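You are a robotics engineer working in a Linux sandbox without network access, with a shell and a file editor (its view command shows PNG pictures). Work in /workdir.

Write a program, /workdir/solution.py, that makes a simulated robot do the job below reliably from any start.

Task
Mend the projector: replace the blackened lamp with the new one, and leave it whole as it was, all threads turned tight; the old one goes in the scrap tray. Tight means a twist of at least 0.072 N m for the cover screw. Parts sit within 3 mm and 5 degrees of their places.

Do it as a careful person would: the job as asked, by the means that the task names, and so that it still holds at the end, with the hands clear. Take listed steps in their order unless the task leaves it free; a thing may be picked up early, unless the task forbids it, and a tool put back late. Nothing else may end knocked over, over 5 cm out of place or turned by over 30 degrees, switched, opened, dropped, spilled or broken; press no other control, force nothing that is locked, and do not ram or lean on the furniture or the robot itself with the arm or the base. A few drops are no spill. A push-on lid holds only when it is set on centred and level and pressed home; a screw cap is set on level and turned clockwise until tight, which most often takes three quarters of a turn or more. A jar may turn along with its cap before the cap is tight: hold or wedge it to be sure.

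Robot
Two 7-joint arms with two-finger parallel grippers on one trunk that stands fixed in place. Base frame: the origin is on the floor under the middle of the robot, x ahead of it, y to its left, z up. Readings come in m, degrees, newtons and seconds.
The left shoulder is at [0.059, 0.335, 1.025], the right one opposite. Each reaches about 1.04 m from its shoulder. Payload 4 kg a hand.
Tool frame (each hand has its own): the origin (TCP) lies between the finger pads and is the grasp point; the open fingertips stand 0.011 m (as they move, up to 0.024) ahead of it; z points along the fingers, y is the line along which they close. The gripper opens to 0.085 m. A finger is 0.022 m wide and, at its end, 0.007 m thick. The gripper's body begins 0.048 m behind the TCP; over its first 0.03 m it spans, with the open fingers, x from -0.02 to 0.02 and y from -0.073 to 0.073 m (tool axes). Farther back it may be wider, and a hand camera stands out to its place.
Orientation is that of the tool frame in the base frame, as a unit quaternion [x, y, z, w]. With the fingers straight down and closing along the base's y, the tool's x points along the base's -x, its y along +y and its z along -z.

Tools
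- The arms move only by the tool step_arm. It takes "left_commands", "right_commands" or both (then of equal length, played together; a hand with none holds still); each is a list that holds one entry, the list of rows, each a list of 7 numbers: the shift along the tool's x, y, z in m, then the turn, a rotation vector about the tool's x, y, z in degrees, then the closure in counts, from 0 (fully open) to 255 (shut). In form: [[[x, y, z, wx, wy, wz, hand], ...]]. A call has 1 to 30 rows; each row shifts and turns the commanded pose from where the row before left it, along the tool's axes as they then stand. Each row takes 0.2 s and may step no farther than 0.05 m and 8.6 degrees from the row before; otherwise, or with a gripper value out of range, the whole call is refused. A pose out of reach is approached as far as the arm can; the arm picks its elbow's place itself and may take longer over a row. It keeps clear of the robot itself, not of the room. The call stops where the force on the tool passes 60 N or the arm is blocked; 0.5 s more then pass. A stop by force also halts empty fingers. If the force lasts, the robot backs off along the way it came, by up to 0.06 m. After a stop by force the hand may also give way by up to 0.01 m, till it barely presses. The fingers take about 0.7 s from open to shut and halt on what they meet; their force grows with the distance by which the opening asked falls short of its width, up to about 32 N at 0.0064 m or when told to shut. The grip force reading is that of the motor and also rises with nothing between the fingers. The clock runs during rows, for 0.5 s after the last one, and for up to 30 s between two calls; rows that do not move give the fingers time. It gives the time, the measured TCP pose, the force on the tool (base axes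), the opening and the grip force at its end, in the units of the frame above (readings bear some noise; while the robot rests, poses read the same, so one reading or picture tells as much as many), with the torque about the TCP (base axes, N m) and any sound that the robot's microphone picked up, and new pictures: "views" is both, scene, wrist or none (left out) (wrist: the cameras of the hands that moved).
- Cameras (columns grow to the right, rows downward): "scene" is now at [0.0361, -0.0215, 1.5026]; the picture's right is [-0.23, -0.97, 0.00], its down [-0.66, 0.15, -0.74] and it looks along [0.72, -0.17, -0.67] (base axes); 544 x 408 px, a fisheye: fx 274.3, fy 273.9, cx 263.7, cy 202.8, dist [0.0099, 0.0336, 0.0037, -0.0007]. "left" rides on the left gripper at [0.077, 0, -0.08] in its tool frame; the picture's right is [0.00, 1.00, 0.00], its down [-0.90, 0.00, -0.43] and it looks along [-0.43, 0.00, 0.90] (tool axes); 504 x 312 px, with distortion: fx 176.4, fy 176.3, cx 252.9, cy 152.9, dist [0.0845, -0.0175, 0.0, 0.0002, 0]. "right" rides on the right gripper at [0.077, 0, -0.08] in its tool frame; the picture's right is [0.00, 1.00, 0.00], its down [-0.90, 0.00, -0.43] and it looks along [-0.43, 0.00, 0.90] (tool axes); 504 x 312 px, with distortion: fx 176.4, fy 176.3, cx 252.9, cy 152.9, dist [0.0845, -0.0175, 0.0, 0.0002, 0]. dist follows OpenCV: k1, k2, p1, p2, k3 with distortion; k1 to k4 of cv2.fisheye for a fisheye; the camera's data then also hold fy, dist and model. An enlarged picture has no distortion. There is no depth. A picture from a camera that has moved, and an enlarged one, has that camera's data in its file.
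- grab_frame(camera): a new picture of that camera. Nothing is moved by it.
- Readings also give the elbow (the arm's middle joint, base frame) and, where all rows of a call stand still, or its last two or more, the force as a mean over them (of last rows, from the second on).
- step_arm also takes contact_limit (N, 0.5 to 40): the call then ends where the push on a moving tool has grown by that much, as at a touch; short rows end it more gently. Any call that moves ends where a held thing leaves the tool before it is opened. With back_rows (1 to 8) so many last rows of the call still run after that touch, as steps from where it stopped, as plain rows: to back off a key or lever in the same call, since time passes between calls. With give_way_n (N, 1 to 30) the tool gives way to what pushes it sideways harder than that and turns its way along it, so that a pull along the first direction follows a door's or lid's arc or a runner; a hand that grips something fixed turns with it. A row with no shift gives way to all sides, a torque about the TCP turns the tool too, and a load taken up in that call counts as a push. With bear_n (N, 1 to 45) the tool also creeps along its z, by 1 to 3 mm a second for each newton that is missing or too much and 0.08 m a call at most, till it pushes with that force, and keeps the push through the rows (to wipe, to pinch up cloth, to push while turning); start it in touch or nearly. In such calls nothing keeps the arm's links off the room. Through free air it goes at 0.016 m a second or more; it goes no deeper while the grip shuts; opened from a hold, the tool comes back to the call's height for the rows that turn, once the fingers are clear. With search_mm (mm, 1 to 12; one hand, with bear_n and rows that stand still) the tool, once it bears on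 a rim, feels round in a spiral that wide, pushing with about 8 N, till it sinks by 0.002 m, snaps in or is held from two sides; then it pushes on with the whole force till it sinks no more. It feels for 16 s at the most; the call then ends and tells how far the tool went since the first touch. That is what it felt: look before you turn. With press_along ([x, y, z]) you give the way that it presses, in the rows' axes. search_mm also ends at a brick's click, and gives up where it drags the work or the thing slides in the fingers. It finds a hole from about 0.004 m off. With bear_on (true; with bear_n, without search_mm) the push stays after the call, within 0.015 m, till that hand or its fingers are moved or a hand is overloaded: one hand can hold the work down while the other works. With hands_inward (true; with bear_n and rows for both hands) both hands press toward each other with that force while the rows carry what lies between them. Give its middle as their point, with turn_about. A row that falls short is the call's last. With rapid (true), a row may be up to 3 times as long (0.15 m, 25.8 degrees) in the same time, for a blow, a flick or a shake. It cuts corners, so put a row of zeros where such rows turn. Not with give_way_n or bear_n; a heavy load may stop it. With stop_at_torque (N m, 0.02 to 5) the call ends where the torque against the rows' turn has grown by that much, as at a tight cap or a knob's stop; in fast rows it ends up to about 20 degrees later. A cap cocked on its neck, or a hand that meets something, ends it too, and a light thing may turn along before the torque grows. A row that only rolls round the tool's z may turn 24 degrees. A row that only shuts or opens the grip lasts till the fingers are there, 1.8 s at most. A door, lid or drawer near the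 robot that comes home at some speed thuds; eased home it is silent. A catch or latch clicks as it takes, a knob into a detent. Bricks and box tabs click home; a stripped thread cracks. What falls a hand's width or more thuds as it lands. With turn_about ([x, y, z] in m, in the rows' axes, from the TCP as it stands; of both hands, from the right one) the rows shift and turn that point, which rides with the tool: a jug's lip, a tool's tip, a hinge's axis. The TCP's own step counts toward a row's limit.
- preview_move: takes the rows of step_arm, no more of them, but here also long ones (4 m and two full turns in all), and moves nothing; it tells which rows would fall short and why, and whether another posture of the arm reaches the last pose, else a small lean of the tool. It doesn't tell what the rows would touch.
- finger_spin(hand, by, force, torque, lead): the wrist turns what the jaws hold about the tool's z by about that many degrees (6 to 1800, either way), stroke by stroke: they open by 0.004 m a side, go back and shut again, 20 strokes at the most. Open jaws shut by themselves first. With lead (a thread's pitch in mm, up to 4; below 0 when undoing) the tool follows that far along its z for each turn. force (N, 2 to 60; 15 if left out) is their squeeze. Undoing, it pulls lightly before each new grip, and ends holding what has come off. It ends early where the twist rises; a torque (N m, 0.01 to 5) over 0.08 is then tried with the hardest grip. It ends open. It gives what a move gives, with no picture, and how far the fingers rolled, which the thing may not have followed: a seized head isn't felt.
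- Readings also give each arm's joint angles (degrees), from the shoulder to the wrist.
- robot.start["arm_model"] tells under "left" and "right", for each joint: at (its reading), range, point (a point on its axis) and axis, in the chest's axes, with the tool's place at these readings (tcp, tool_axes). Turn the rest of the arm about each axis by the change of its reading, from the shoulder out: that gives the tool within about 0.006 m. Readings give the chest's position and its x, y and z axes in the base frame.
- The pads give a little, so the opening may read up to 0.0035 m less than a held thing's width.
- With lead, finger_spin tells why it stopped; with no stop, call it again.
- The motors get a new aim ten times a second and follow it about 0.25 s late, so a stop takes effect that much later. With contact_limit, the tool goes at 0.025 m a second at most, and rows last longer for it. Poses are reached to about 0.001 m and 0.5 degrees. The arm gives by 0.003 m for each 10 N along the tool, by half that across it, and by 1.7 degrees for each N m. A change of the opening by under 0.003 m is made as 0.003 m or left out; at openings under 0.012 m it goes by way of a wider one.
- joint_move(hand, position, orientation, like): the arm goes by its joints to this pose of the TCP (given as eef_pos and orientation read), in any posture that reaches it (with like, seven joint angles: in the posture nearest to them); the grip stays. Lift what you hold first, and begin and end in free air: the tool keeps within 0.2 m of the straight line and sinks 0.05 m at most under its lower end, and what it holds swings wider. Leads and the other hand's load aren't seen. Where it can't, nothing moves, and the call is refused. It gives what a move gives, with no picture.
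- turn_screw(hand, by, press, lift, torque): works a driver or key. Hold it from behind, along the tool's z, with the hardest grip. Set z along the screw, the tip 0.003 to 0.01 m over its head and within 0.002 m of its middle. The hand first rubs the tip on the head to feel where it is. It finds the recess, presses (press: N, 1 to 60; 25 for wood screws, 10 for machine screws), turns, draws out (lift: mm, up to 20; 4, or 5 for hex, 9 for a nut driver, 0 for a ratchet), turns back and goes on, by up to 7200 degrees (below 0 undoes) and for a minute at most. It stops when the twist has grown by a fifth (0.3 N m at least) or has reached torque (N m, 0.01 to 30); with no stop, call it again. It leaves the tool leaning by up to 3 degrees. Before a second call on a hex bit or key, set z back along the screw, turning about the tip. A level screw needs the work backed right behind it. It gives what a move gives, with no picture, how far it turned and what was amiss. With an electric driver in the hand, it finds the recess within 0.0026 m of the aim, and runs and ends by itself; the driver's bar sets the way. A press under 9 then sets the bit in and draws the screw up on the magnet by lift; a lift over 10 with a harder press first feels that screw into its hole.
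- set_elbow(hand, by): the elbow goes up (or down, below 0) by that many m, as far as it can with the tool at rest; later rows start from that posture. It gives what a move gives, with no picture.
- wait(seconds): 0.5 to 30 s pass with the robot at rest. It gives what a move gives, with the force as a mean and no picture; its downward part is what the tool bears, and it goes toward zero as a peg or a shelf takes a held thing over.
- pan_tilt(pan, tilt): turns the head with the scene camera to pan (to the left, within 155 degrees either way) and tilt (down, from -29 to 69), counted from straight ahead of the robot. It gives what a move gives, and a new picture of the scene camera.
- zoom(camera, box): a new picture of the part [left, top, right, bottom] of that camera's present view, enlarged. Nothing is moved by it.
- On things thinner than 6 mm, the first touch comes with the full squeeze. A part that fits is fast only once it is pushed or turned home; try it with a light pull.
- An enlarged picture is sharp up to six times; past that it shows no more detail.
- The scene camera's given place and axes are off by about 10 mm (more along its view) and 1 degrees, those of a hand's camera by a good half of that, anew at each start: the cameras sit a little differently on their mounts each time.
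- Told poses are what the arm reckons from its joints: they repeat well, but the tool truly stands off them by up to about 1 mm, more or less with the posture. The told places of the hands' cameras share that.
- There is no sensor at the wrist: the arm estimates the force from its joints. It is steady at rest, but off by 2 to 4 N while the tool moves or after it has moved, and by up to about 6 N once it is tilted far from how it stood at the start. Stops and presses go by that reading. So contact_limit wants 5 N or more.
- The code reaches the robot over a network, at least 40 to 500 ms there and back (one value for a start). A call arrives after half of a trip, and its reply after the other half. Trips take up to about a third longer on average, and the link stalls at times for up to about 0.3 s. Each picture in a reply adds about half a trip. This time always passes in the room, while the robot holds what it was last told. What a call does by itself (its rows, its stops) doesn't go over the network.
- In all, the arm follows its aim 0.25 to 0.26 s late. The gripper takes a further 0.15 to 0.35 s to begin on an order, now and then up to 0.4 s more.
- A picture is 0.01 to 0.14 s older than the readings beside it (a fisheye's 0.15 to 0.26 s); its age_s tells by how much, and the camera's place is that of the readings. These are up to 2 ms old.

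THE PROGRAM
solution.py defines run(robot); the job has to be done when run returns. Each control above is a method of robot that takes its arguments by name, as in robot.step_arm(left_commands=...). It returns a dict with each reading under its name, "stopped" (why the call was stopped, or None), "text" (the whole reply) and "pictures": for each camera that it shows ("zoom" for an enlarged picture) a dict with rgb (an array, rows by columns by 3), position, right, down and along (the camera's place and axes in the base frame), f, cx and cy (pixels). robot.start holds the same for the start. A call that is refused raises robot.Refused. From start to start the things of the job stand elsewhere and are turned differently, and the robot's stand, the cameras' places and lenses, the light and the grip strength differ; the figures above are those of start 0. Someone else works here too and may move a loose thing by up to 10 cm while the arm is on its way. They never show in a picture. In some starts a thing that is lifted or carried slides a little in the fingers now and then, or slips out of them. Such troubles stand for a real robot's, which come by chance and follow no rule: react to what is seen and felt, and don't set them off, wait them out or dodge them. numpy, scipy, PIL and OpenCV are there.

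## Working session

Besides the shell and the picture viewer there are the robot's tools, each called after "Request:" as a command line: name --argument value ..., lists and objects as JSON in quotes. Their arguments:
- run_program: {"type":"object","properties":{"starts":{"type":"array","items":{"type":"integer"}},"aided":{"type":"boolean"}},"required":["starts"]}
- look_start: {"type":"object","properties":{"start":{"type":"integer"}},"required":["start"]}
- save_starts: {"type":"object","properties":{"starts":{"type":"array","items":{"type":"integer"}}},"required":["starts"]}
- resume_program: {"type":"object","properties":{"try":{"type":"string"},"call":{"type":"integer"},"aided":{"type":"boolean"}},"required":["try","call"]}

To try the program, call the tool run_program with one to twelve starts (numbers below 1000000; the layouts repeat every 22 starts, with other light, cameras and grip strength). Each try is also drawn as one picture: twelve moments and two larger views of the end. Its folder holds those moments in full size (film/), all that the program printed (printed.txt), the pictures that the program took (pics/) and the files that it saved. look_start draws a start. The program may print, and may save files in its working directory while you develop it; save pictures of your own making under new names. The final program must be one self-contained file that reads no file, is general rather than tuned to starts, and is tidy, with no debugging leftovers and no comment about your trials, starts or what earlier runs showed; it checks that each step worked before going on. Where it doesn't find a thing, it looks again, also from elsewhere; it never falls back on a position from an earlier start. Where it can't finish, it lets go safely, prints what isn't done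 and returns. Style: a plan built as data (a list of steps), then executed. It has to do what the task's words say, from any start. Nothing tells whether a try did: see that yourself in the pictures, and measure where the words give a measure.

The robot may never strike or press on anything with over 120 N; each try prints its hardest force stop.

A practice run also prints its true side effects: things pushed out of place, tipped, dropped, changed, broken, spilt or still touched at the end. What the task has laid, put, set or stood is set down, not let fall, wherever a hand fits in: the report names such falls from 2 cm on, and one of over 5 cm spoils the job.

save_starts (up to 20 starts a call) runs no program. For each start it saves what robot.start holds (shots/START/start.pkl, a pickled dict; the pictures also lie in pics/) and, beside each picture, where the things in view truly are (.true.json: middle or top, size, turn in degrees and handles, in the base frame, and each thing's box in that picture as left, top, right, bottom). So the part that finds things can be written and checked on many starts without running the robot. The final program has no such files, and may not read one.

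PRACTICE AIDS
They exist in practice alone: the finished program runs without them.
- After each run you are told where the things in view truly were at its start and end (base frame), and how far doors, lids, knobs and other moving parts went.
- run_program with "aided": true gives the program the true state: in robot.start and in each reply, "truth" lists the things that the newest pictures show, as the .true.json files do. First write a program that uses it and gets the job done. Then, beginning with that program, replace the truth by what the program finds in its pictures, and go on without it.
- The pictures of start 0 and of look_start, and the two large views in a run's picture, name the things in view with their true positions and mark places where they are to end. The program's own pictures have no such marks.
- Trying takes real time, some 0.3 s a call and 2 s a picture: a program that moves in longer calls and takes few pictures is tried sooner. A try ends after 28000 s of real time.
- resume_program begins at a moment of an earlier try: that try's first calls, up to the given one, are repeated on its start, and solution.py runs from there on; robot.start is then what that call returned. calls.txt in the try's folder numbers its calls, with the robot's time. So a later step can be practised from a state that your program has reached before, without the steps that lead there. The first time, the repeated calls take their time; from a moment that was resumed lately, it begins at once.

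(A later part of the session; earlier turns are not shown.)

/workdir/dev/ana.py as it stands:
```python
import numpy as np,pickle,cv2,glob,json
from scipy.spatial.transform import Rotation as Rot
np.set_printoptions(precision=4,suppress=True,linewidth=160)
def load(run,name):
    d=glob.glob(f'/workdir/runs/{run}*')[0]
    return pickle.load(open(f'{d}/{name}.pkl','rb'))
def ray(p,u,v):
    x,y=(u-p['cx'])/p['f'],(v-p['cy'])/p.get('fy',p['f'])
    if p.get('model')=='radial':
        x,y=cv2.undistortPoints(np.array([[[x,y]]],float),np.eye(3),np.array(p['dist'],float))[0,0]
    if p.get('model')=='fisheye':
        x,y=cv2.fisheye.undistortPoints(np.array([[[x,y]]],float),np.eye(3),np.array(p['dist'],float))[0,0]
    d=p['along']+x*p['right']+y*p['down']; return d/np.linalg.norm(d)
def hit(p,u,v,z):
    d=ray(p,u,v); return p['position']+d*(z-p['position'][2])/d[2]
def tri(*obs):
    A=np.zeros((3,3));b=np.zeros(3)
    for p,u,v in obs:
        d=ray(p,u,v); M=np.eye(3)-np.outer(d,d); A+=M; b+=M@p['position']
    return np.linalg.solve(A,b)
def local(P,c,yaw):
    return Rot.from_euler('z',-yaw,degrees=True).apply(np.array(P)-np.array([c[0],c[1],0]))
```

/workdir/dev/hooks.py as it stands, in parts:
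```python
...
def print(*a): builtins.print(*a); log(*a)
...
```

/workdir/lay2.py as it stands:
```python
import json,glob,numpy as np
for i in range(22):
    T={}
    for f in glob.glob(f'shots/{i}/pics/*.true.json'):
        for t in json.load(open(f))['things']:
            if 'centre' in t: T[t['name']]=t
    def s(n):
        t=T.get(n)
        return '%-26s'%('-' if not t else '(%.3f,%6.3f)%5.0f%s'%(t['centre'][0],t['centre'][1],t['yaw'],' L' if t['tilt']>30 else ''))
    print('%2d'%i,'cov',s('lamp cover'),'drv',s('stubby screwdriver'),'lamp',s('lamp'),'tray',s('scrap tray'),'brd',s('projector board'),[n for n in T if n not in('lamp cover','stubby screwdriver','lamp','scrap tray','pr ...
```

```bash
cd /workdir && cat src/40_bench.py
```

```text
# ---------------------------------------------------------------------------------------------------- the bench

FAIR_MATCH, CLEAR_MATCH = 0.45, 0.62
HOVER = 0.085  # a grip begins and ends this far over its place
SPARE_OPENING, PAD_DEPTH, ROOMY = 0.016, 0.012, 0.02
ALL_ROUND, HALF_ROUND = range(0, 360, 15), range(-90, 90, 10)
UPRIGHT_LEANS = (0, 5, -5, 10, -10, 15, -15, 20, -20, 25, -25)

Option = namedtuple("Option", "cost arm pose")


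def cheapest(options, trouble):
    option = min(options, key=lambda option: option.cost, default=Option(np.inf, None, None))
    if option.cost == np.inf:
        raise Trouble(trouble)
    return option


def clearance(boxes, obstacles):
    """The least gap between two sets of boxes, up to ROOMY."""
    apart = np.maximum(boxes.min(axis=1)[:, None] - obstacles.max(axis=1), obstacles.min(axis=1) - boxes.max(axis=1)[:, None])
    return min([ROOMY] + [gap_between(boxes[i], obstacles[k]) for i, k in np.argwhere(apart.max(axis=2) < ROOMY)])


def grasps(part):
    """The poses of a hand that holds the part where it rests, each with a cost."""
    hold, pose = part.hold, part.pose
    if is_upright(pose):
        headings, leans = yaw_of(pose) + np.array(ALL_ROUND if part.is_round(pose) else (0, 180)), UPRIGHT_LEANS
    else:
        headings, leans = bearing(pose[:3, 2]) + np.array(hold.headings), hold.leans
    floor = min(apply(pose, shape.points)[:, 2].min() for shape in part.shapes) + hold.floor_gap
    for (rank, lean), heading in product(enumerate(leans), headings):
        hand = pointing(heading, lean, 180)
        along = hand[:3, 2]
        tips = apply(pose, hold.height * Z) + PAD_DEPTH * along
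        tips += along * max(floor + 0.011 * abs(hand[2, 0]) - tips[2], 0) / along[2]
        yield 0.4 * rank, shifted(hand, tips - fingertips_ahead(hold.width) * along)


class Bench:
    """Keeps track of where the things are, looks for them and carries them about."""

    def __init__(self, robot):
        self.arms = [Arm(robot, "left", 1), Arm(robot, "right", -1)]
        self.table = 0.75  # a usual height, till the projector has been seen
        standing = [resting(0.004, [0])]
        standing_or_lying = standing + [resting(0.014, range(0, 360, 20), 90)]
        lamp_hold = Hold(0.0247, 0.036, 0.003, (180, 0), (45, 40, 50, 35, 30, 25, 20, 10, 0))
        self.projector = Part("projector", PROJECTOR, [resting(DECK_HEIGHT, ALL_ROUND)])
        self.leaflet = Part("leaflet", LEAFLET, [resting(0.137, ALL_ROUND, -60)])
        self.tray = Part("scrap tray", TRAY, [resting(0, HALF_ROUND)])
        self.driver = Part("screwdriver", DRIVER, [resting(0.0155, ALL_ROUND, 83.5)],
                           Hold(0.035, 0.0735, 0.0065, (180,), (15, 10, 20, 5, 25, 0)))
        self.new_lamp = Part("new lamp", [LAMP_BASE, lathe(BULB, LIGHT)], standing_or_lying, lamp_hold)
        self.old_lamp = Part("blackened lamp", [LAMP_BASE, lathe(BULB, DARK)], standing_or_lying, lamp_hold)
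        self.shield = Part("heat shield", SHIELD, standing, Hold(0.039, 0.056, 0.003, (), ()))
        self.cover = Part("cover", COVER, [resting(0.009, HALF_ROUND)], Hold(0.054, 0.054, 0.003, (), ()))
        self.parts = [self.projector, self.leaflet, self.tray, self.driver, self.new_lamp, self.old_lamp, self.shield,
                      self.cover]
        self.fitted = [self.old_lamp, self.shield, self.cover]

    # Going about.

    def rest(self, arm):
        arm.travel(shifted(pointing(35 * arm.side, 10), (0.46, 0.44 * arm.side, self.table + 0.35)), self.table + 0.25)

    def go(self, arm, pose):
        for other in self.arms:
            if other is not arm and other.pose[1, 3] * other.side < 0.42 or other is not arm and other.pose[0, 3] > 0.48:
                self.rest(other)
        arm.travel(pose, self.table + 0.25)

    def obstacles(self, *but):
        return np.array([box for part in self.parts if part.pose is not None and part not in but
                         for box in part.boxes(part.pose)])

    def effort(self, arm, pose, opening, obstacles, rise=HOVER):
        """What it costs to bring the hand down to the pose: infinity where that is out of reach or too tight."""
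        strain = arm.strain(pose) + arm.strain(shifted(pose, rise * Z))
        if strain == np.inf:
            return np.inf
        boxes = apply(pose, [shape.box for shape in HAND + fingers(opening)])
        gap = clearance(boxes, obstacles)
        return strain + 3 * (1 - gap / ROOMY) if gap > 0.003 and boxes[..., 2].min() > self.table else np.inf

    # Finding things.

    def note(self, part, pose):
        part.pose = pose
        if part is self.projector:
            self.table = pose[2, 3] - DECK_HEIGHT
            for inner in self.fitted:
                inner.pose = pose

    def add_what_hides(self, view, arm, part):
        own = self.fitted if part is self.projector else []
        view.in_the_way = view.in_the_way[:1] + [(other.shapes, other.pose) for other in self.parts
                                                 if other.pose is not None and other not in [part, *own]]
        if arm.held not in (None, part):
            view.in_the_way.append((arm.held.shapes, view.hand @ arm.grip))

    def examine(self, arm, part, guess):
        """Match the part in an enlarged picture of where it is thought to be."""
        marks, middle, radius = part.shapes, apply(guess, part.middle), part.radius
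        if part is self.projector:
            marks = DECK + [shape for inner in self.fitted for shape in inner.shapes]
            middle, radius = apply(guess, 0.04 * Z), 0.06
        view = arm.look(middle, radius + 0.012)
        self.add_what_hides(view, arm, part)
        guesses = [turned_about(guess, middle, angle * Z) for angle in ([0] if part.is_round(guess) else [0, -7, 7])]
        if len(part.stances) > 1:
            guesses += part.poses_at([*middle[:2], self.table])
        return locate(view, marks, guesses, 0.02, part.slack)

    def find(self, arm, part, views, centre, radius):
        for view in views:
            self.add_what_hides(view, arm, part)
        found = best([])
        for rough in sightings(views, part, np.array([*centre[:2], self.table]), radius)[:3]:
            if found.score < CLEAR_MATCH and rough.score > 0.25:
                found = best([found, self.examine(arm, part, rough.pose)])
        if found.score > FAIR_MATCH:
            self.note(part, found.pose)
        return found.score > FAIR_MATCH

    def lookouts(self, arm):
        """Poses from which the arm's camera overlooks the table: first from the front, then from above."""
        side, height = arm.side, self.table + 0.35
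        poses = [shifted(pointing(10 * side, 20), (0.47, 0.22 * side, height))]
        for heading in (-25 * side, 5 * side, 35 * side):
            poses.append(shifted(pointing(heading, 30, 180), apply(turn(heading * Z), 0.62 * X) + [*arm.shoulder[:2], height]))
        return poses

    def search(self, *parts):
        """Look for the parts from one lookout after the other."""
        missing, tour = list(parts), [(rank > 0, arm, pose) for arm in self.arms for rank, pose in enumerate(self.lookouts(arm))]
        for arm in self.arms:
            if arm.held:
                tour = [stop for stop in tour if stop[1] is arm]
        while tour and any(part is not self.leaflet for part in missing):
            centre = 0.65 * X if self.projector.pose is None else self.projector.centre
            tour.sort(key=lambda stop: 0.4 * stop[0] + distance(stop[2][:2, 3], centre[:2]))
            _, arm, pose = tour.pop(0)
            self.go(arm, pose)
            views = [arm.picture(left, top, 300) for top, left in product((0, 126), (0, 204))] + [arm.picture()]
            for part in list(missing):
                if part is self.projector and self.find(arm, part, views[-1:], centre, 0.7):
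                    missing.remove(part)
                elif self.projector not in missing and self.find(arm, part, views, self.projector.centre, 0.5):
                    missing.remove(part)
        if any(part is not self.leaflet for part in missing):
            raise Trouble("found no " + " and no ".join(part.name for part in missing))

    def confirm(self, arm, part):
        """Make sure of where the part is: someone may have moved it."""
        match = self.examine(arm, part, part.pose)
        if match.score > CLEAR_MATCH:
            self.note(part, match.pose)
        elif not self.find(arm, part, [arm.picture()], part.centre, 0.14):
            if match.score > FAIR_MATCH:
                self.note(part, match.pose)
            else:
                self.search(part)

    def approach(self, thing, plan, lookout):
        """Go and look at the thing from the lookout for the planned option; plan anew if it is elsewhere."""
        for _ in range(4):
            option, expected = plan(), thing.pose
            self.go(option.arm, lookout(option))
            looked_from = option.arm.pose
            self.confirm(option.arm, thing)
            if is_near(expected, thing.pose, 0.012, 10) and option.arm.is_at(looked_from, 0.01, 3):
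                return option.arm, thing.pose @ inverse(expected) @ option.pose
        raise Trouble(f"the {thing.name} is not where it was seen")

    def free_spots(self, part):
        """Places near the projector where the table or the board is bare and has room for the part, best first."""
        cell, centre = 0.005, np.array([*self.projector.centre[:2], self.table])
        spots = spots_round(centre, 0.5, cell)
        room, merit = np.zeros(spots.shape[:2]), np.zeros(spots.shape[:2])
        others = [other for other in self.parts if other.pose is not None and other not in [part, self.leaflet]]
        for arm in self.arms:
            reach = np.linalg.norm((spots - arm.shoulder)[..., :2], axis=2)
            if distance(arm.shoulder[:2], (part.centre if part.pose is not None else arm.pose[:3, 3])[:2]) > 0.87 or any(
                    other.held for other in self.arms if other is not arm):
                continue
            self.go(arm, self.lookouts(arm)[0])
            view = arm.picture()
            pixels, image = view.project(spots), cv2.GaussianBlur(view.rgb, (0, 0), 1)
            colours = np.log(0.02 + np.dstack([pick_up_pixels(image[..., channel], pixels) for channel in range(3)]))
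            for thing in (self.projector, self.driver):
                if thing.pose is None:
                    continue
                away = np.linalg.norm((spots - thing.centre)[..., :2], axis=2) - thing.radius
                ring = view.shows(pixels, 3) & (away > 0) & (away < thing.radius)
                if ring.any():
                    difference = colours - np.median(colours[ring], axis=0)
                    bare = view.shows(pixels, 3) & (np.ptp(difference, axis=2) < 0.16) & (abs(difference[..., 1]) < 0.35)
                    room = np.maximum(room, cell * cv2.distanceTransform(np.uint8(bare), cv2.DIST_L2, 5))
            merit += (reach > 0.42) & (reach < 0.7)
        apart = np.min([np.linalg.norm((spots - other.centre)[..., :2], axis=2) - other.radius for other in others], axis=0)
        needed = part.radius + 0.005 if part is self.cover else 0.045
        merit = np.where((merit > 0) & (np.minimum(room, apart) > needed), np.minimum(room, needed + 0.03)
                         + 0.5 * np.minimum(apart, 0.14) - 0.1 * np.linalg.norm(spots - centre, axis=2), -np.inf)
        found = []
        while len(found) < 12 and merit.max() > -np.inf:
            found.append(spots.reshape(-1, 3)[merit.argmax()])
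            merit[np.linalg.norm(spots - found[-1], axis=2) < 0.06] = -np.inf
        return found

    # Carrying things.  A place is a pose of the part, relative to an anchor, or in the base frame without one.

    def choose_place(self, arm, part, grip, anchor, places):
        base, obstacles = np.eye(4) if anchor is None else anchor.pose, self.obstacles(part, self.tray)
        options = [Option(self.effort(arm, base @ place @ inverse(grip), part.hold.width + SPARE_OPENING, obstacles)
                          + rank / len(places), arm, base @ place) for rank, place in enumerate(places)]
        return min(options, key=lambda option: option.cost, default=Option(np.inf, arm, None))

    def choose_grasp(self, part, anchor, places):
        obstacles, opening = self.obstacles(part), part.hold.width + SPARE_OPENING
        options, whole = [Option(cost + self.effort(arm, pose, opening, obstacles), arm, pose)
                          for cost, pose in grasps(part) for arm in self.arms], []
        for option in sorted(options, key=lambda option: option.cost):
            if option.cost >= min([np.inf] + [other.cost for other in whole]) or len(whole) > 20:
                break
            onward = self.choose_place(option.arm, part, inverse(option.pose) @ part.pose, anchor, places).cost
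            if onward < np.inf:
                whole.append(option._replace(cost=option.cost + onward))
        return cheapest(whole, f"no hand can take the {part.name} to its place")

    def take(self, part, anchor, places):
        """Pick the part up, with a grip that suits one of the places, and return the arm."""
        for arm in self.arms:
            if arm.held is part:
                return arm
            arm.open_to(FULL_OPENING)
        arm, grasp = self.approach(self.projector if part in self.fitted else part,
                                   lambda: self.choose_grasp(part, anchor, places),
                                   lambda option: shifted(option.pose, HOVER * Z))
        arm.open_to(part.hold.width + SPARE_OPENING)
        arm.move(shifted(grasp, 0.05 * Z))
        if arm.feel_to(shifted(grasp, 0.004 * Z)):
            raise Trouble(f"something is in the way of the fingers at the {part.name}")
        arm.settle(grasp)
        arm.open_to(0)
        if not -0.005 < arm.opening - part.hold.width < 0.004:
            raise Trouble(f"the fingers did not get the {part.name}")
        arm.held, arm.grip = part, inverse(grasp) @ part.pose
        if arm.feel_to(shifted(arm.pose, 0.025 * Z), 0.003, 14):
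            arm.feel_to(grasp)
            arm.held = None
            raise Trouble(f"the {part.name} is still held fast")
        self.fitted = [inner for inner in self.fitted if inner is not part]
        part.origin = part.pose
        part.pose = None
        arm.move(shifted(grasp, HOVER * Z))
        return arm

    def check_grip(self, arm):
        """Measure how the part sits in the fingers: it may have slid or swung between them."""
        part, pads = arm.held, (fingertips_ahead(arm.opening) - PAD_DEPTH) * Z
        view = arm.look(apply(arm.pose @ arm.grip, part.middle), part.radius)
        slack = freedom((2, 0.3, 2), (0.3, 3, 0.3), view.hand[:3, :3])
        guesses = [view.hand @ shifted(turned_about(arm.grip, pads, swing * Y), (across, 0, along))
                   for swing, across, along in product(range(-16, 17, 4), (-0.003, 0, 0.003), (0, 0.004, 0.008))]
        rough = ranked(Match(guess, score(view, part.shapes, guess)) for guess in guesses)
        match = best(fit([view], part.shapes, pose, slack, (10, 6, 4, 3, 2, 1.5))
                     for pose in [view.hand @ arm.grip] + [match.pose for match in rough[:3]])
        if match.score > FAIR_MATCH:
            arm.grip = inverse(view.hand) @ match.pose

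    def put(self, arm, anchor, places):
        """Set the held part down on the best of the places, let go and look whether it is there."""
        part = arm.held

        def plan():
            return cheapest([self.choose_place(arm, part, arm.grip, anchor, places)], f"no place for the {part.name}")

        def hand_at(place, lift):
            return shifted(place @ inverse(arm.grip), lift * Z)

        def beside(option):
            hand = hand_at(option.pose, HOVER + 0.01)
            return arm.drawn_in(shifted(hand, -1.2 * part.hold.width * unit(hand[:3, 0] * [1, 1, 0])))

        if anchor is None:
            place = plan().pose
            self.go(arm, hand_at(place, HOVER))
        else:
            place = self.approach(anchor, plan, beside)[1]
        self.check_grip(arm)
        arm.move(hand_at(place, HOVER))
        if not arm.feel_to(hand_at(place, 0.022)):
            arm.settle(hand_at(place, 0.018))
            arm.touch_down(0.028)
        if anchor is self.projector:
            self.push_home(arm, hand_at(place, 0))
        elif abs(arm.pose[2, 3] - hand_at(place, 0)[2, 3]) > 0.009:
            raise Trouble(f"the {part.name} does not rest on the table")
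        part.pose, arm.held = arm.pose @ arm.grip, None
        arm.open_to(part.hold.width + SPARE_OPENING)
        arm.feel_to(shifted(arm.pose, 0.04 * Z))
        arm.move(hand_at(place, HOVER))
        arm.open_to(FULL_OPENING)
        if anchor is self.projector:
            self.fitted.append(part)
            self.confirm(arm, self.projector)
        else:
            part.pose = shifted(place, (part.pose - place)[2, 3] * Z)
            self.confirm(arm, part)

    def push_home(self, arm, home):
        """Feel the held part into its seat, if it stands on the rim, and press it down."""
        if 0.002 < arm.pose[2, 3] - home[2, 3] < 0.018:
            arm.play(arm.still() * 3, search_mm=4, **arm.pressing(10))
        else:
            arm.play(arm.still() * 4, **arm.pressing(10))
        if arm.pose[2, 3] - home[2, 3] > 0.002:
            raise Trouble(f"the {arm.held.name} does not go into its seat")

    def carry(self, part, anchor, places):
        self.put(self.take(part, anchor, places), anchor, places)
```

```bash
cd /workdir && cat src/50_job.py src/60_plan.py dev/hooks.py build.sh
```

```text
# ---------------------------------------------------------------------------------------------------- the job

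LOOSEN, TIGHTEN = 1, -1  # the way a screw turns, seen from above
BIT_OFFSET = -9  # from a screw's slots to the heading of a hand whose driver fits them
ENOUGH_TURN = 24  # with the driver: this frees a tight screw, and takes a snug one well past the twist asked for
STROKE = 270


class Screw:
    def __init__(self, post):
        self.hole = np.array([*np.multiply(post, MM), COVER_TOP])  # in the projector's frame
        self.slots = None  # their bearing in that frame, when last seen
        self.driven = 0  # how far the driver has turned it since the fingers last did
        self.seated = None  # how far its head is felt over the cover when it is screwed in


class Job(Bench):
    def __init__(self, robot):
        super().__init__(robot)
        self.screws = [Screw(post) for post in POSTS]
        self.driver_home = None

    def hole_of(self, screw):
        return apply(self.projector.pose, screw.hole)

    # The steps of the plan.

    def get_ready(self):
        for arm in self.arms:
            self.rest(arm)
            arm.calibrate()

    def survey(self):
        self.search(self.projector, self.leaflet, self.tray, self.driver, self.new_lamp)

    def set_aside(self, name):
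        part = getattr(self, name)
        yaw = yaw_of(self.projector.pose)
        self.carry(part, None, [frame(spot) @ turn((yaw + extra) * Z) @ part.stances[0].pose
                                for spot in self.free_spots(part) for extra in (0, 30, -30, 60, -60)])

    def scrap_old_lamp(self):
        self.carry(self.old_lamp, self.tray, [frame((x, 0, 0.004)) @ turn(yaw * Z)
                                              for x in (0, 0.025, -0.025) for yaw in ALL_ROUND])

    def fit_lamp(self):
        lamp, seats = self.new_lamp, [turn(yaw * Z) for yaw in ALL_ROUND]
        for _ in range(3):
            if lamp.pose is None or is_upright(lamp.pose) and self.can_carry(lamp, self.projector, seats):
                return self.carry(lamp, self.projector, seats)
            self.bring_nearer(lamp)
        raise Trouble("the new lamp cannot be stood up within reach")

    def refit(self, name):
        self.carry(getattr(self, name), self.projector, [np.eye(4)])

    def drive_screws(self, way):
        """Turn both screws with the driver, till their slots are seen to have gone round far enough."""
        for attempt in range(5):
            self.put_driver_back()
            for screw in self.screws:
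                if way * screw.driven < ENOUGH_TURN:
                    before, screw.slots = screw.slots, self.slots_of(screw)
                    if before is not None:
                        screw.driven += way * (wrapped(way * (screw.slots - before) - 30, 90) + 30)
            to_do = [screw for screw in self.screws if way * screw.driven < ENOUGH_TURN]
            if not to_do:
                return
            if attempt == 4:
                raise Trouble("the driver does not turn the screws")
            arm = self.take(self.driver, None, [self.driver.pose])
            if self.driver_home is None:
                self.driver_home = self.driver.origin
            for screw in to_do:
                self.drive(arm, screw, way, attempt)

    def undo_screw(self, number):
        screw = self.screws[number]
        for strokes in (7, 4, 4):
            if self.spin(screw, LOOSEN, [STROKE] * strokes) > 0.002:
                return
        raise Trouble("the screw does not come up")

    def run_screw_in(self, number):
        """Spin the screw in, till it is down and the fingers slip on it."""
        screw = self.screws[number]
        for strokes in (8, 4, 4):
            if self.spin(screw, TIGHTEN, [STROKE] * strokes) < 0.0013:
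                before = self.slots_of(screw)
                self.spin(screw, TIGHTEN, [225])
                if abs(wrapped(self.slots_of(screw) - before, 90)) < 12:
                    return
        raise Trouble("the screw does not go down")

    def withdraw(self):
        for arm in self.arms:
            self.rest(arm)

    # The lamp.

    def can_carry(self, part, anchor, places):
        try:
            return bool(self.choose_grasp(part, anchor, places))
        except Trouble:
            return False

    def bring_nearer(self, lamp):
        """Stand the lamp on a free spot; if no grip allows that, lay it there so that the next grip will."""
        spots = self.free_spots(lamp)
        standing, lying = (stance.pose for stance in lamp.stances)
        places = [frame(spot) @ turn(yaw * Z) @ standing for spot in spots for yaw in range(0, 360, 30)]
        if not self.can_carry(lamp, None, places):
            arm = min(self.arms, key=lambda arm: distance(arm.shoulder, lamp.centre))
            places = [frame(spot) @ turn((arm.bearing_to(spot) + 180 + extra) * Z) @ shifted(lying, -0.03 * X)
                      for spot in spots for extra in (0, 20, -20)]
        self.carry(lamp, None, places)

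    # The screws.

    def slots_of(self, screw):
        """Look straight down into the screw's head, and return the bearing of its slots."""
        def plan():
            eye, obstacles, options = self.hole_of(screw) + 0.155 * Z, self.obstacles(), []
            for arm, heading in product(self.arms, ALL_ROUND):
                hand = pointing(heading, 10, 180)
                hand = shifted(hand, eye - apply(hand, arm.mount[:3, 3]))
                way = distance(arm.pose[:3, 3], eye) * 4 + abs(arm.posture(hand)[2] - arm.twist) / 180
                options.append(Option(self.effort(arm, hand, FULL_OPENING, obstacles, 0) + way, arm, hand))
            return cheapest(options, "no hand can look at the screw")

        arm = self.approach(self.projector, plan, lambda option: option.pose)[0]
        head = self.projector.pose @ frame(screw.hole + HEAD_HEIGHT * Z)
        match = locate(arm.look(head[:3, 3], 0.01), CROSS, [head @ turn(angle * Z) for angle in range(0, 90, 6)],
                       0.002, lambda pose: freedom((1, 1, 0), (0, 0, 4)))
        if match.score < 0.3:
            raise Trouble("the slots of the screw cannot be made out")
        return yaw_of(inverse(head) @ match.pose)

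    def spin(self, screw, way, strokes):
        """Turn the screw with the fingertips, and return how far its head then stands over its seat."""
        def plan():
            hole, options = self.hole_of(screw), []
            for arm, tilt in product(self.arms, range(12)):
                hand = pointing(arm.bearing_to(hole), tilt, 180)
                hand = shifted(hand, hole - fingertips_ahead(0) * hand[:3, 2])
                options.append(Option(arm.strain(hand) + arm.strain(shifted(hand, 0.012 * Z)) + 5 * tilt, arm, hand))
            return cheapest(options, "no hand reaches the screw")

        def feel(pose):
            """The height at which the shut fingertips touch something near the pose."""
            arm.open_to(0)
            arm.move(shifted(pose, 0.013 * Z))
            if not arm.touch_down(0.018):
                raise Trouble("the cover is not where it was seen")
            height = arm.pose[2, 3]
            arm.move(shifted(pose, 0.013 * Z))
            return height

        for arm in self.arms:
            arm.open_to(FULL_OPENING)
        arm, hand = self.approach(self.projector, plan, lambda option: option.arm.drawn_in(shifted(option.pose, 0.035 * Z)))
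        top = feel(shifted(hand, 0.021 * unit(apply(self.projector.pose, COVER_TOP * Z) - self.hole_of(screw))))
        arm.move(shifted(hand, 0.013 * Z))
        if screw.seated is None:
            screw.seated = feel(hand) - top
        screw.slots, screw.driven = None, 0
        arm.open_to(0.019)
        arm.play(arm.rolls(way * STROKE / 2))
        lean = np.hypot(*hand[:2, 2])
        grasp = shifted(hand, (top - hand[2, 3] + 0.0009 + 0.009 * lean) * Z) @ turn(way * STROKE / 2 * Z)
        arm.feel_to(shifted(grasp, MM * Z), 0.002)
        arm.settle(grasp)
        for angle in strokes:
            arm.open_to(0)
            if arm.opening < 0.003:
                raise Trouble("the fingers missed the screw")
            arm.play(arm.rolls(-way * angle))
            arm.open_to(0.019)
            arm.play(arm.rolls(way * angle))
        arm.move(shifted(grasp, 0.012 * Z))
        arm.play(arm.rolls(-way * STROKE / 2))
        height = feel(hand) - top - screw.seated
        arm.move(arm.drawn_in(shifted(hand, 0.035 * Z)))
        arm.open_to(FULL_OPENING)
        return height

    def drive(self, arm, screw, way, attempt):
        """Set the upright driver into the screw, and swing the hand round it."""
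        def stood(lift, heading):
            hand = pointing(heading, 68)
            hand = turn(swing_between(hand[:3, :3] @ arm.grip[:3, 2], Z)) @ hand
            return shifted(hand, self.hole_of(screw) + (HEAD_HEIGHT + lift) * Z - apply(hand, arm.grip[:3, 3]))

        def entry():
            return arm.bearing_to(self.hole_of(screw)) - 60 * arm.side

        self.approach(self.projector, lambda: Option(0, arm, stood(0.03, entry())), lambda option: option.pose)
        hole, aligned = self.hole_of(screw), yaw_of(self.projector.pose) + screw.slots + BIT_OFFSET - way * 4
        for stroke, quarter in product((55, 42, 30), (0, 1, -1)):
            middle = entry() + 25 * arm.side
            start = middle + wrapped(aligned + way * stroke / 2 - middle, 90) - way * stroke / 2 + 90 * quarter * arm.side
            there = arc(arm.pose, hole, start - entry(), 20)
            ends = [entry() - start, entry() - start - way * stroke]
            if all(-35 < -arm.side * end < 125 for end in ends) and arm.can_follow(there + arc(stood(0, start), hole, way * (stroke + 3), 15)):
                break
        else:
            raise Trouble("the arm cannot swing the driver round the screw")
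        arm.play(arm.rows(arc(arm.pose, hole, start - entry(), 6)))
        try:
            arm.move(stood(0.018, start))
            self.confirm(arm, self.projector)
            self.check_grip(arm)
            arm.move(stood(0.008, start))
            arm.settle(stood(0.004, start))
            arm.touch_down(0.01, 5)
            tip = apply(arm.pose, arm.grip[:3, 3])
            arm.play(arm.still() * 2 + arm.rows(arc(arm.pose, tip, way * stroke, 2.5)), **arm.pressing(6))
            arm.play(arm.rows(arc(arm.pose, tip, -way * 5, 2.5)))
        finally:
            arm.feel_to(shifted(arm.pose, 0.012 * Z), 0.002, 30)
            arm.move(shifted(arm.pose, 0.02 * Z))
            arm.play(arm.rows(arc(arm.pose, hole, wrapped(entry() - bearing(arm.pose[:3, 2])), 6)))

    def put_driver_back(self):
        for arm in self.arms:
            if arm.held is self.driver:
                self.put(arm, None, [self.driver_home])
                self.driver_home = None


# ---------------------------------------------------------------------------------------------------- the plan

Step = namedtuple("Step", "task action arguments")

PLAN = [
    Step("set up the hand cameras", Job.get_ready, ()),
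    Step("find the projector, the scrap tray, the screwdriver and the new lamp", Job.survey, ()),
    Step("break the cover screws loose", Job.drive_screws, (LOOSEN,)),
    Step("undo the first screw", Job.undo_screw, (0,)),
    Step("undo the second screw", Job.undo_screw, (1,)),
    Step("take the cover off", Job.set_aside, ("cover",)),
    Step("take the heat shield off", Job.set_aside, ("shield",)),
    Step("put the blackened lamp in the scrap tray", Job.scrap_old_lamp, ()),
    Step("fit the new lamp", Job.fit_lamp, ()),
    Step("put the heat shield back", Job.refit, ("shield",)),
    Step("put the cover back", Job.refit, ("cover",)),
    Step("run the first screw in", Job.run_screw_in, (0,)),
    Step("run the second screw in", Job.run_screw_in, (1,)),
    Step("tighten the cover screws", Job.drive_screws, (TIGHTEN,)),
    Step("take the hands clear", Job.withdraw, ()),
]


def run(robot):
    job = Job(robot)
    for number, step in enumerate(PLAN):
        try:
            step.action(job, *step.arguments)
        except (Trouble, robot.Refused) as trouble:
            print(f"Could not {step.task}: {trouble}.")
            return
    print("The projector is mended.")


# ======== DEV HOOKS
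import builtins, time, os, traceback
from PIL import Image
np.set_printoptions(precision=4,suppress=True,linewidth=200)
T0=time.time(); STATE={'t':0,'truth':{},'n':0,'calls':0,'last':{}}
def log(*a):
    with open('log.txt','a') as f: builtins.print('%5.0f c%d'%(STATE['t'],STATE['calls']),*a,file=f)
def print(*a): builtins.print(*a); log(*a)
class Proxy:
    def __init__(s,r): s.r=r; s.start=r.start; s.Refused=r.Refused
    def __getattr__(s,n):
        f=getattr(s.r,n)
        def g(**k):
            r=f(**k); STATE['calls']+=1; STATE['t']=r.get('t',STATE['t'])
            if 't' in r and 'left_eef_pos' in r: STATE['last']=r
            if r.get('truth'):
                STATE['truth']={}
                for t in r['truth']:
                    if 'centre' in t: STATE['truth'].setdefault(t['name'],[]).append(t)
            if n=='step_arm':
                h='left' if 'left_commands' in k else 'right'
                ex=' | '.join(l for l in r['text'].split('\n') if not l.startswith(('left_','right_','t:','chest','head','right joints','left joints','stopped')))
                o={a:b for a,b in k.items() if 'commands' not in a and a!='press_along'}
                if VERBOSE or r['stopped'] or ex.strip() or 'bear_n' in k:
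                    log('   ',h,len(k[h+'_commands'][0]),o,r[h+'_eef_pos'],'F',r[h+'_contact_force'],'w',r[h+'_gripper_width'],'g',r[h+'_grip_force'],'j',[round(a) for a in r[h+'_joint angles']],(r['stopped'] or '')[:70],ex[:200])
            if n=='preview_move': log('    preview',r['text'][:120])
            if n=='zoom': STATE['pic']=r['pictures']['zoom']
            return r
        return g
VERBOSE=False
TN={'projector':('projector',(-.0595,0,.0028)),'new lamp':('lamp',(0,0,.0285)),'blackened lamp':('blackened lamp',(0,0,.0285)),'scrap tray':('scrap tray',(0,0,.0125)),'screwdriver':('stubby screwdriver',(0,0,.0477)),'heat shield':('heat shield',(0,0,.033)),'cover':('lamp cover',(0,0,.0358))}
def versus(part,pose):
    if pose is None or part.name not in TN: return ''
    n,c=TN[part.name]; t=STATE['truth'].get(n)
    if not t: return 'no truth'
    t=t[0]; return 'err %s yaw %.1f/%s tilt %.1f/%s'%(((apply(pose,c)-t['centre'])*1000).round(1),wrapped(yaw_of(pose)),t['yaw'],angle_between(pose[:3,2],Z),t['tilt'])
def keep(view,shapes,pose,tag):
    im=view.raw.copy(); STATE['n']+=1
    if pose is not None:
        for t,_,px,n in outline(view,shapes,pose,5):
            for u in px:
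                if abs(u)<3000: cv2.circle(im,(int(round(u.real)),int(round(u.imag))),0,(0,255,0),-1)
    n='v%03d_%s'%(STATE['n'],tag.replace(' ','')); Image.fromarray(im).save(n+'.jpg',quality=90)
    import pickle; pickle.dump(dict(pic=view.pic,hand=view.hand,camera=view.camera,pose=pose,truth=STATE['truth']),open(n+'.pkl','wb')); return n[:4]
_vi=View.__init__
def vi(s,p,h,m): _vi(s,p,h,m); s.raw=p['rgb']; s.pic=p; STATE['view']=s
View.__init__=vi
_loc=locate
def locate(view,shapes,*a):
    m=_loc(view,shapes,*a); STATE['loc']=(view,shapes,m); return m
_fit=fit
def fit(views,*a,**k):
    m=_fit(views,*a,**k); STATE.setdefault('fits',[]).append(m.score); return m
def wrap(cls,name,after=None,before=None):
    f=getattr(cls,name)
    def g(s,*a,**k):
        if before: before(s,*a)
        r=f(s,*a,**k)
        if after: after(s,r,*a)
        return r
    setattr(cls,name,g)
def a_ex(s,m,arm,part,guess):
    v,sh,_=STATE['loc']; log('  examine',arm.name,part.name,keep(v,sh,m.pose,part.name),'score %.2f'%m.score,m.pose[:3,3],'d %.2f'%distance(v.eye,m.pose[:3,3]),versus(part,m.pose))
wrap(Bench,'examine',a_ex)
def b_cg(s,arm): STATE['grip']=arm.grip; STATE['fits']=[]
def a_cg(s,r,arm):
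    v=STATE['view']; D=inverse(STATE['grip'])@arm.grip; p=arm.held
    log('  grip',p.name,keep(v,p.shapes,v.hand@arm.grip,'grip'),'scores',np.round(STATE['fits'],2),'origin moved',((arm.grip-STATE['grip'])[:3,3]*1000).round(1),'turn',turn_of(arm.grip@inverse(STATE['grip'])).round(1),'w',arm.opening,'new',versus(p,v.hand@arm.grip),'old',versus(p,v.hand@STATE['grip']))
wrap(Bench,'check_grip',a_cg,b_cg)
wrap(Arm,'calibrate',lambda s,r:log('  mount',s.name,((inverse(CAMERA_MOUNT)@s.mount)[:3,3]*1000).round(1),turn_of(inverse(CAMERA_MOUNT)@s.mount).round(2),'%.2f'%STATE['fits'][-1]))
_si=sightings
def sightings(views,part,*a):
    t=time.time(); r=_si(views,part,*a); log('  sightings',part.name,'%.1fs'%(time.time()-t),keep(views[-1],part.shapes,r[0].pose if r else None,'wide'),[(round(m.score,2),apply(m.pose,part.middle).round(3).tolist()) for m in r[:3]]); return r
def hand(arm,p): return '%s %s tilt %.0f posture %s'%(arm.name,p[:3,3],angle_between(p[:3,2],-Z),np.round(arm.posture(p),3))
wrap(Bench,'choose_grasp',lambda s,o,part,*a:log('  grasp',part.name,'cost %.1f'%o.cost,hand(o.arm,o.pose)))
wrap(Bench,'take',lambda s,arm,part,*a:log('  taken',part.name,'w',arm.opening,'g',STATE['last'][arm.name+'_grip_force'],'j',STATE['last'][arm.name+'_joint angles']))
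wrap(Bench,'free_spots',lambda s,r,part:log('  spots',keep(STATE['view'],[],None,'spots'),[p[:2].round(2).tolist() for p in r]))
wrap(Bench,'push_home',lambda s,r,arm,home:log('  home',((arm.pose-home)[:3,3]*1000).round(1)),lambda s,arm,home:log('  touched',((arm.pose-home)[:3,3]*1000).round(1),hand(arm,home)))
def tscrew(job,screw):
    h=job.hole_of(screw); return [(t['yaw'],t['tilt'],t['foot_top_z'][1],((np.array(t['centre'])-h)[:2]*1000).round(1).tolist()) for t in STATE['truth'].get('cover screw',[]) if distance(t['centre'][:2],h[:2])<.02]
def a_sl(s,r,screw):
    v,sh,m=STATE['loc']; log('  slots',s.screws.index(screw),keep(v,sh,m.pose,'slots'),'score %.2f'%m.score,'bearing %.1f'%((r+yaw_of(s.projector.pose))%90),'off',((m.pose[:2,3]-s.hole_of(screw)[:2])*1000).round(1),'true',[t[0]%90 for t in tscrew(s,screw)],tscrew(s,screw))
wrap(Job,'slots_of',a_sl)
wrap(Job,'spin',lambda s,r,screw,way,st:log('  spin',s.screws.index(screw),way,len(st),'height %.1f seated %.1f'%(r*1000,screw.seated*1000)))
_run=run
def run(robot):
    global PLAN
    def mk(st):
        def act(job,*a):
            STATE['job']=job; log('STEP',st.task,'real %.0f'%(time.time()-T0))
            try: getattr(job,st.action.__name__)(*a)
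            except Trouble as e: log('TROUBLE',e,[f.name for f in traceback.extract_tb(e.__traceback__)][1:]); raise
        return st._replace(action=act)
    PLAN=[mk(s) for i,s in enumerate(PLAN) if KEEP(i)]
    try: _run(Proxy(robot))
    except Exception: log(traceback.format_exc()); raise
    log('END real %.0f'%(time.time()-T0))
KEEP=lambda i:True
#!/bin/bash
# ./build.sh final | ./build.sh dev ['extra python']
cd /workdir; cat src/*.py > solution.py
if [ "$1" = dev ]; then cat dev/hooks.py >> solution.py; echo -e "$2" >> solution.py; fi
python3 -m py_compile solution.py && wc -l solution.py
```

```bash
cd /workdir && ls runs/029_start0 && cat mont.py && cd runs/029_start0 && python3 ../../mont.py 3 v001*.jpg v003*.jpg v004*.jpg v010*.jpg v011*.jpg v013*.jpg; python3 -c "
import pickle
d=pickle.load(open('v011_screwdriver.pkl','rb'));print(d['truth'].keys());
d=pickle.load(open('v012_wide.pkl','rb'));print(d['truth'].keys())"; ls /workdir/pics/m.png pics/m.png
```

```text
calls.txt
film
film.png
log.txt
pics
printed.txt
solution.py
v001_wide.jpg
v001_wide.pkl
v002_projector.jpg
v002_projector.pkl
v003_projector.jpg
v003_projector.pkl
v004_wide.jpg
v004_wide.pkl
v005_leaflet.jpg
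v005_leaflet.pkl
v006_leaflet.jpg
v006_leaflet.pkl
v007_leaflet.jpg
v007_leaflet.pkl
v008_wide.jpg
v008_wide.pkl
v009_scraptray.jpg
v009_scraptray.pkl
v010_wide.jpg
v010_wide.pkl
v011_screwdriver.jpg
v011_screwdriver.pkl
v012_wide.jpg
v012_wide.pkl
v013_newlamp.jpg
v013_newlamp.pkl
v014_newlamp.jpg
v014_newlamp.pkl
v015_newlamp.jpg
v015_newlamp.pkl
import sys
from PIL import Image, ImageDraw
fs=sys.argv[2:]; n=int(sys.argv[1])
ims=[Image.open(f).convert('RGB') for f in fs]
w=max(i.width for i in ims); h=max(i.height for i in ims)
M=Image.new('RGB',(w*n,h*((len(ims)+n-1)//n)))
for i,im in enumerate(ims):
    M.paste(im,((i%n)*w,(i//n)*h)); ImageDraw.Draw(M).text(((i%n)*w+3,(i//n)*h+3),fs[i].split('/')[-1],fill=(255,255,0))
M.save('/workdir/pics/m.png')
dict_keys(['projector', 'lamp', 'lamp cover', 'cover screw', 'scrap tray'])
dict_keys(['projector', 'lamp', 'lamp cover', 'cover screw', 'scrap tray'])
/workdir/pics/m.pngls: cannot access 'pics/m.png': No such file or directory
```

```bash
cd /workdir && cat dev/mod.py dev/t2.py; python3 lay2.py | head -60
```

```text
import sys,glob,pickle; sys.path.insert(0,'/workdir/dev')
for f in sorted(glob.glob('/workdir/src/[012]*.py')): exec(compile(open(f).read(),f,'exec'))
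from ana import load
from PIL import Image
np.set_printoptions(precision=4,suppress=True,linewidth=160)
a_=np.radians(25.5); NOM=frame([.077,0,-.08],np.array([[0,1,0],[-np.cos(a_),0,-np.sin(a_)],[-np.sin(a_),0,np.cos(a_)]]).T)
c_=np.load('/workdir/dev/cal0.npy'); M0=NOM@frame(c_[:3])@turn(np.degrees(c_[3:6]))
def VW(run,name,h='right'):
    p,L=load(run,name); A=np.stack([p['right'],p['down'],p['along']],1); A=Rotation.from_matrix(A).as_matrix()
    v=View(p,frame(L[h+'_eef_pos'],A@NOM[:3,:3].T),M0); v.raw=p['rgb']; return v
def draw(v,shapes,pose,k=1,im=None):
    if im is None: im=cv2.resize((255*(v.raw/255.)**.8).astype(np.uint8),None,fx=k,fy=k,interpolation=cv2.INTER_CUBIC)
    for t,_,px,n in outline(v,shapes,pose,4):
        for u in px:
            if abs(u)<3000: cv2.circle(im,(int(round((u.real+.5)*k-.5)),int(round((u.imag+.5)*k-.5))),0 if k==1 else 1,(0,255,0),-1)
    return im
def mont(ims,n,name='m'):
    h=max(i.shape[0] for i in ims); w=max(i.shape[1] for i in ims); M=np.zeros((h*((len(ims)+n-1)//n),w*n,3),np.uint8)
    for i,im in enumerate(ims): M[h*(i//n):h*(i//n)+im.shape[0],w*(i%n):w*(i%n)+im.shape[1]]=im
    Image.fromarray(M).save(f'/workdir/pics/{name}.png')
def tri(*obs):
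    A=np.zeros((3,3));b=np.zeros(3)
    for v,uv in obs:
        d=v.ray(complex(*uv)); M=np.eye(3)-np.outer(d,d); A+=M; b+=M@v.eye
    return np.linalg.solve(A,b)
def tune(make,g,views,pose,slack,steps=(.5,.25,.12,.06)):
    from scipy.optimize import minimize
    g=np.array(g,float)
    def sc(g,poses):
        t=0
        for v,P in zip(views,poses):
            for tint,_,px,n in outline(v,make(g),P,2):
                ok=v.shows(px,2); s=agreement(pick_up_pixels(v.slope(tint,1.2),px),n,tint)[ok]; t+=np.sqrt(np.maximum(s,0)).mean()*ok.sum()**.5 if ok.any() else 0
        return t
    for st in steps:
        pose=fit(views,make(g),pose,slack).pose; poses=[fit([v],make(g),pose,[.0003]*3+[0,0,0]).pose for v in views]; best=sc(g,poses)
        for _ in range(2):
          for i in range(len(g)):
            for d in(st,-st):
                h=g.copy(); h[i]+=d; s=sc(h,poses)
                if s>best: best,g=s,h; break
    return g,pose
from mod import *
import time
def PV(st,name,mount=None,local=False,run='028'):
    p,L=pickle.load(open(glob.glob(f'/workdir/runs/{run}_start{st}')[0]+f'/{name}.pkl','rb')); h=name.split('_')[0]
    A=Rotation.from_matrix(np.stack([p['right'],p['down'],p['along']],1)).as_matrix()
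    v=View(p,np.eye(4) if local else frame(L[h+'_eef_pos'],A@NOM[:3,:3].T),NOM if mount is None else mount); v.raw=p['rgb']; v.truth={t['name']:t for t in L['truth'] if 'centre' in t}; return v
def calib(vs):
    best=None; eye=NOM[:3,3]
    guesses=[shifted(np.eye(4),d*NOM[:3,2]) for d in np.arange(-.014,.0141,.004)]
    ms=[slide(vs[0],FINGER_RIMS,g,.012,2,NOM[:3,2]) for g in guesses]
    ms=sorted(ms,key=lambda m:-m.score)[:2]
    out=[]
    for m in ms:
        m=fit(vs[:1],FINGER_RIMS,m.pose,[.004]*3+[.5]*3,(8,5,3),eye)
        m=fit(vs[1:],FINGER_RIMS+FINGER_SEAMS,m.pose,[.004]*3+[.5]*3,(6,4,3,2,2),eye); out.append(m)
    m=max(out,key=lambda m:m.score)
    return inverse(m.pose)@NOM,m
if __name__=='__main__':
  ims=[];CAL={}
  for st in(0,1,2,10,13,20):
    for h in('left','right'):
        vs=[PV(st,h+n,local=True) for n in('_w','_f0','_f1')]; t=time.time()
        M,m=calib(vs); D=inverse(NOM)@M; CAL[st,h]=M
        print(st,h,(D[:3,3]*1000).round(1),turn_of(D).round(2),round(m.score,2),round(time.time()-t,2),vs[0].f,vs[1].f)
        ims.append(draw(vs[1],FINGER_RIMS+FINGER_SEAMS,m.pose))
  D=inverse(NOM)@M0; print('ref',(D[:3,3]*1000).round(1),turn_of(D).round(2)); pickle.dump(CAL,open('cal028.pkl','wb'))
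  mont(ims,4)
 0 cov (0.646,-0.004)  -82        drv (0.673,-0.190)  -84        lamp (0.787,-0.163)  168        tray (0.707, 0.282)  -72        brd (0.675,-0.250)  -84        []
 1 cov (0.562, 0.389)  -62        drv (0.755, 0.325)  -50        lamp (0.819, 0.433)  -78        tray (0.437, 0.664)  -56        brd -                          []
 2 cov (0.611, 0.091)  -76        drv -                          lamp (0.843,-0.049)  -90 L      tray (0.671, 0.380) -122        brd -                          []
 3 cov (0.628,-0.013) -117        drv -                          lamp (0.842,-0.182)  -92        tray -                          brd -                          []
 4 cov (0.645,-0.013)  -86        drv (0.723,-0.200)  -84        lamp (0.822,-0.138)   -8        tray -                          brd -                          []
 5 cov (0.639,-0.025) -100        drv (0.705,-0.190)  -91        lamp (0.803,-0.198)  113        tray -                          brd (0.699,-0.250)  -91        []
 6 cov (0.670, 0.084) -116        drv (0.682,-0.105)  -87        lamp (0.730,-0.056)   50        tray -                          brd (0.680,-0.166)  -87        []
 7 cov (0.640,-0.013)  -69        drv (0.684,-0.193)  -86        lamp (0.799,-0.164)   41        tray -                          brd -                          []
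 8 cov (0.586, 0.004)  -78        drv (0.649,-0.183)  -84        lamp (0.712,-0.168)   93        tray -                          brd (0.650,-0.243)  -84        []
 9 cov (0.583, 0.077) -107        drv (0.670,-0.095)  -90        lamp (0.808,-0.055)  116        tray (0.689, 0.415)  -80        brd (0.665,-0.155)  -90        []
10 cov (0.565, 0.386)  -45        drv -                          lamp (0.841, 0.478)  145 L      tray (0.480, 0.657)  -41        brd -                          []
11 cov (0.668, 0.029) -100        drv -                          lamp (0.764,-0.151)   42        tray (0.688, 0.319) -112        brd -                          []
12 cov (0.595,-0.019) -105        drv (0.676,-0.213)  -84        lamp (0.743,-0.150)   43        tray -                          brd (0.677,-0.273)  -84        []
13 cov (0.714, 0.083)  -77        drv (0.655,-0.092)  -89        lamp (0.594,-0.044)   70        tray -                          brd (0.651,-0.152)  -89        []
14 cov (0.638,-0.027)  -89        drv (0.728,-0.212)  -91        lamp (0.808,-0.183)  -91        tray -                          brd -                          []
15 cov (0.564, 0.014)  -92        drv (0.668,-0.162)  -87        lamp (0.778,-0.141)   48        tray (0.722, 0.260) -107        brd (0.665,-0.222)  -87        []
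16 cov (0.603, 0.412)  -31        drv -                          lamp (0.675, 0.317) -106        tray (0.431, 0.690)  -32        brd -                          []
17 cov (0.647,-0.021) -113        drv -                          lamp (0.728,-0.159)   39        tray (0.675, 0.271) -102        brd -                          []
18 cov (0.600, 0.086)  -79        drv -                          lamp (0.833,-0.030)   93 L      tray (0.681, 0.392) -110        brd -                          []
19 cov (0.577,-0.026) -111        drv -                          lamp (0.824,-0.186)    0        tray -                          brd -                          []
20 cov (0.705,-0.118)  -78        drv (0.672,-0.315)  -95        lamp (0.837,-0.314)  -97 L      tray (0.676, 0.170) -100        brd (0.661,-0.374)  -95        []
21 cov (0.698, 0.078)  -99        drv (0.663,-0.094)  -86        lamp (0.715,-0.073)   23        tray (0.680, 0.396) -121        brd (0.662,-0.154)  -86        []
```

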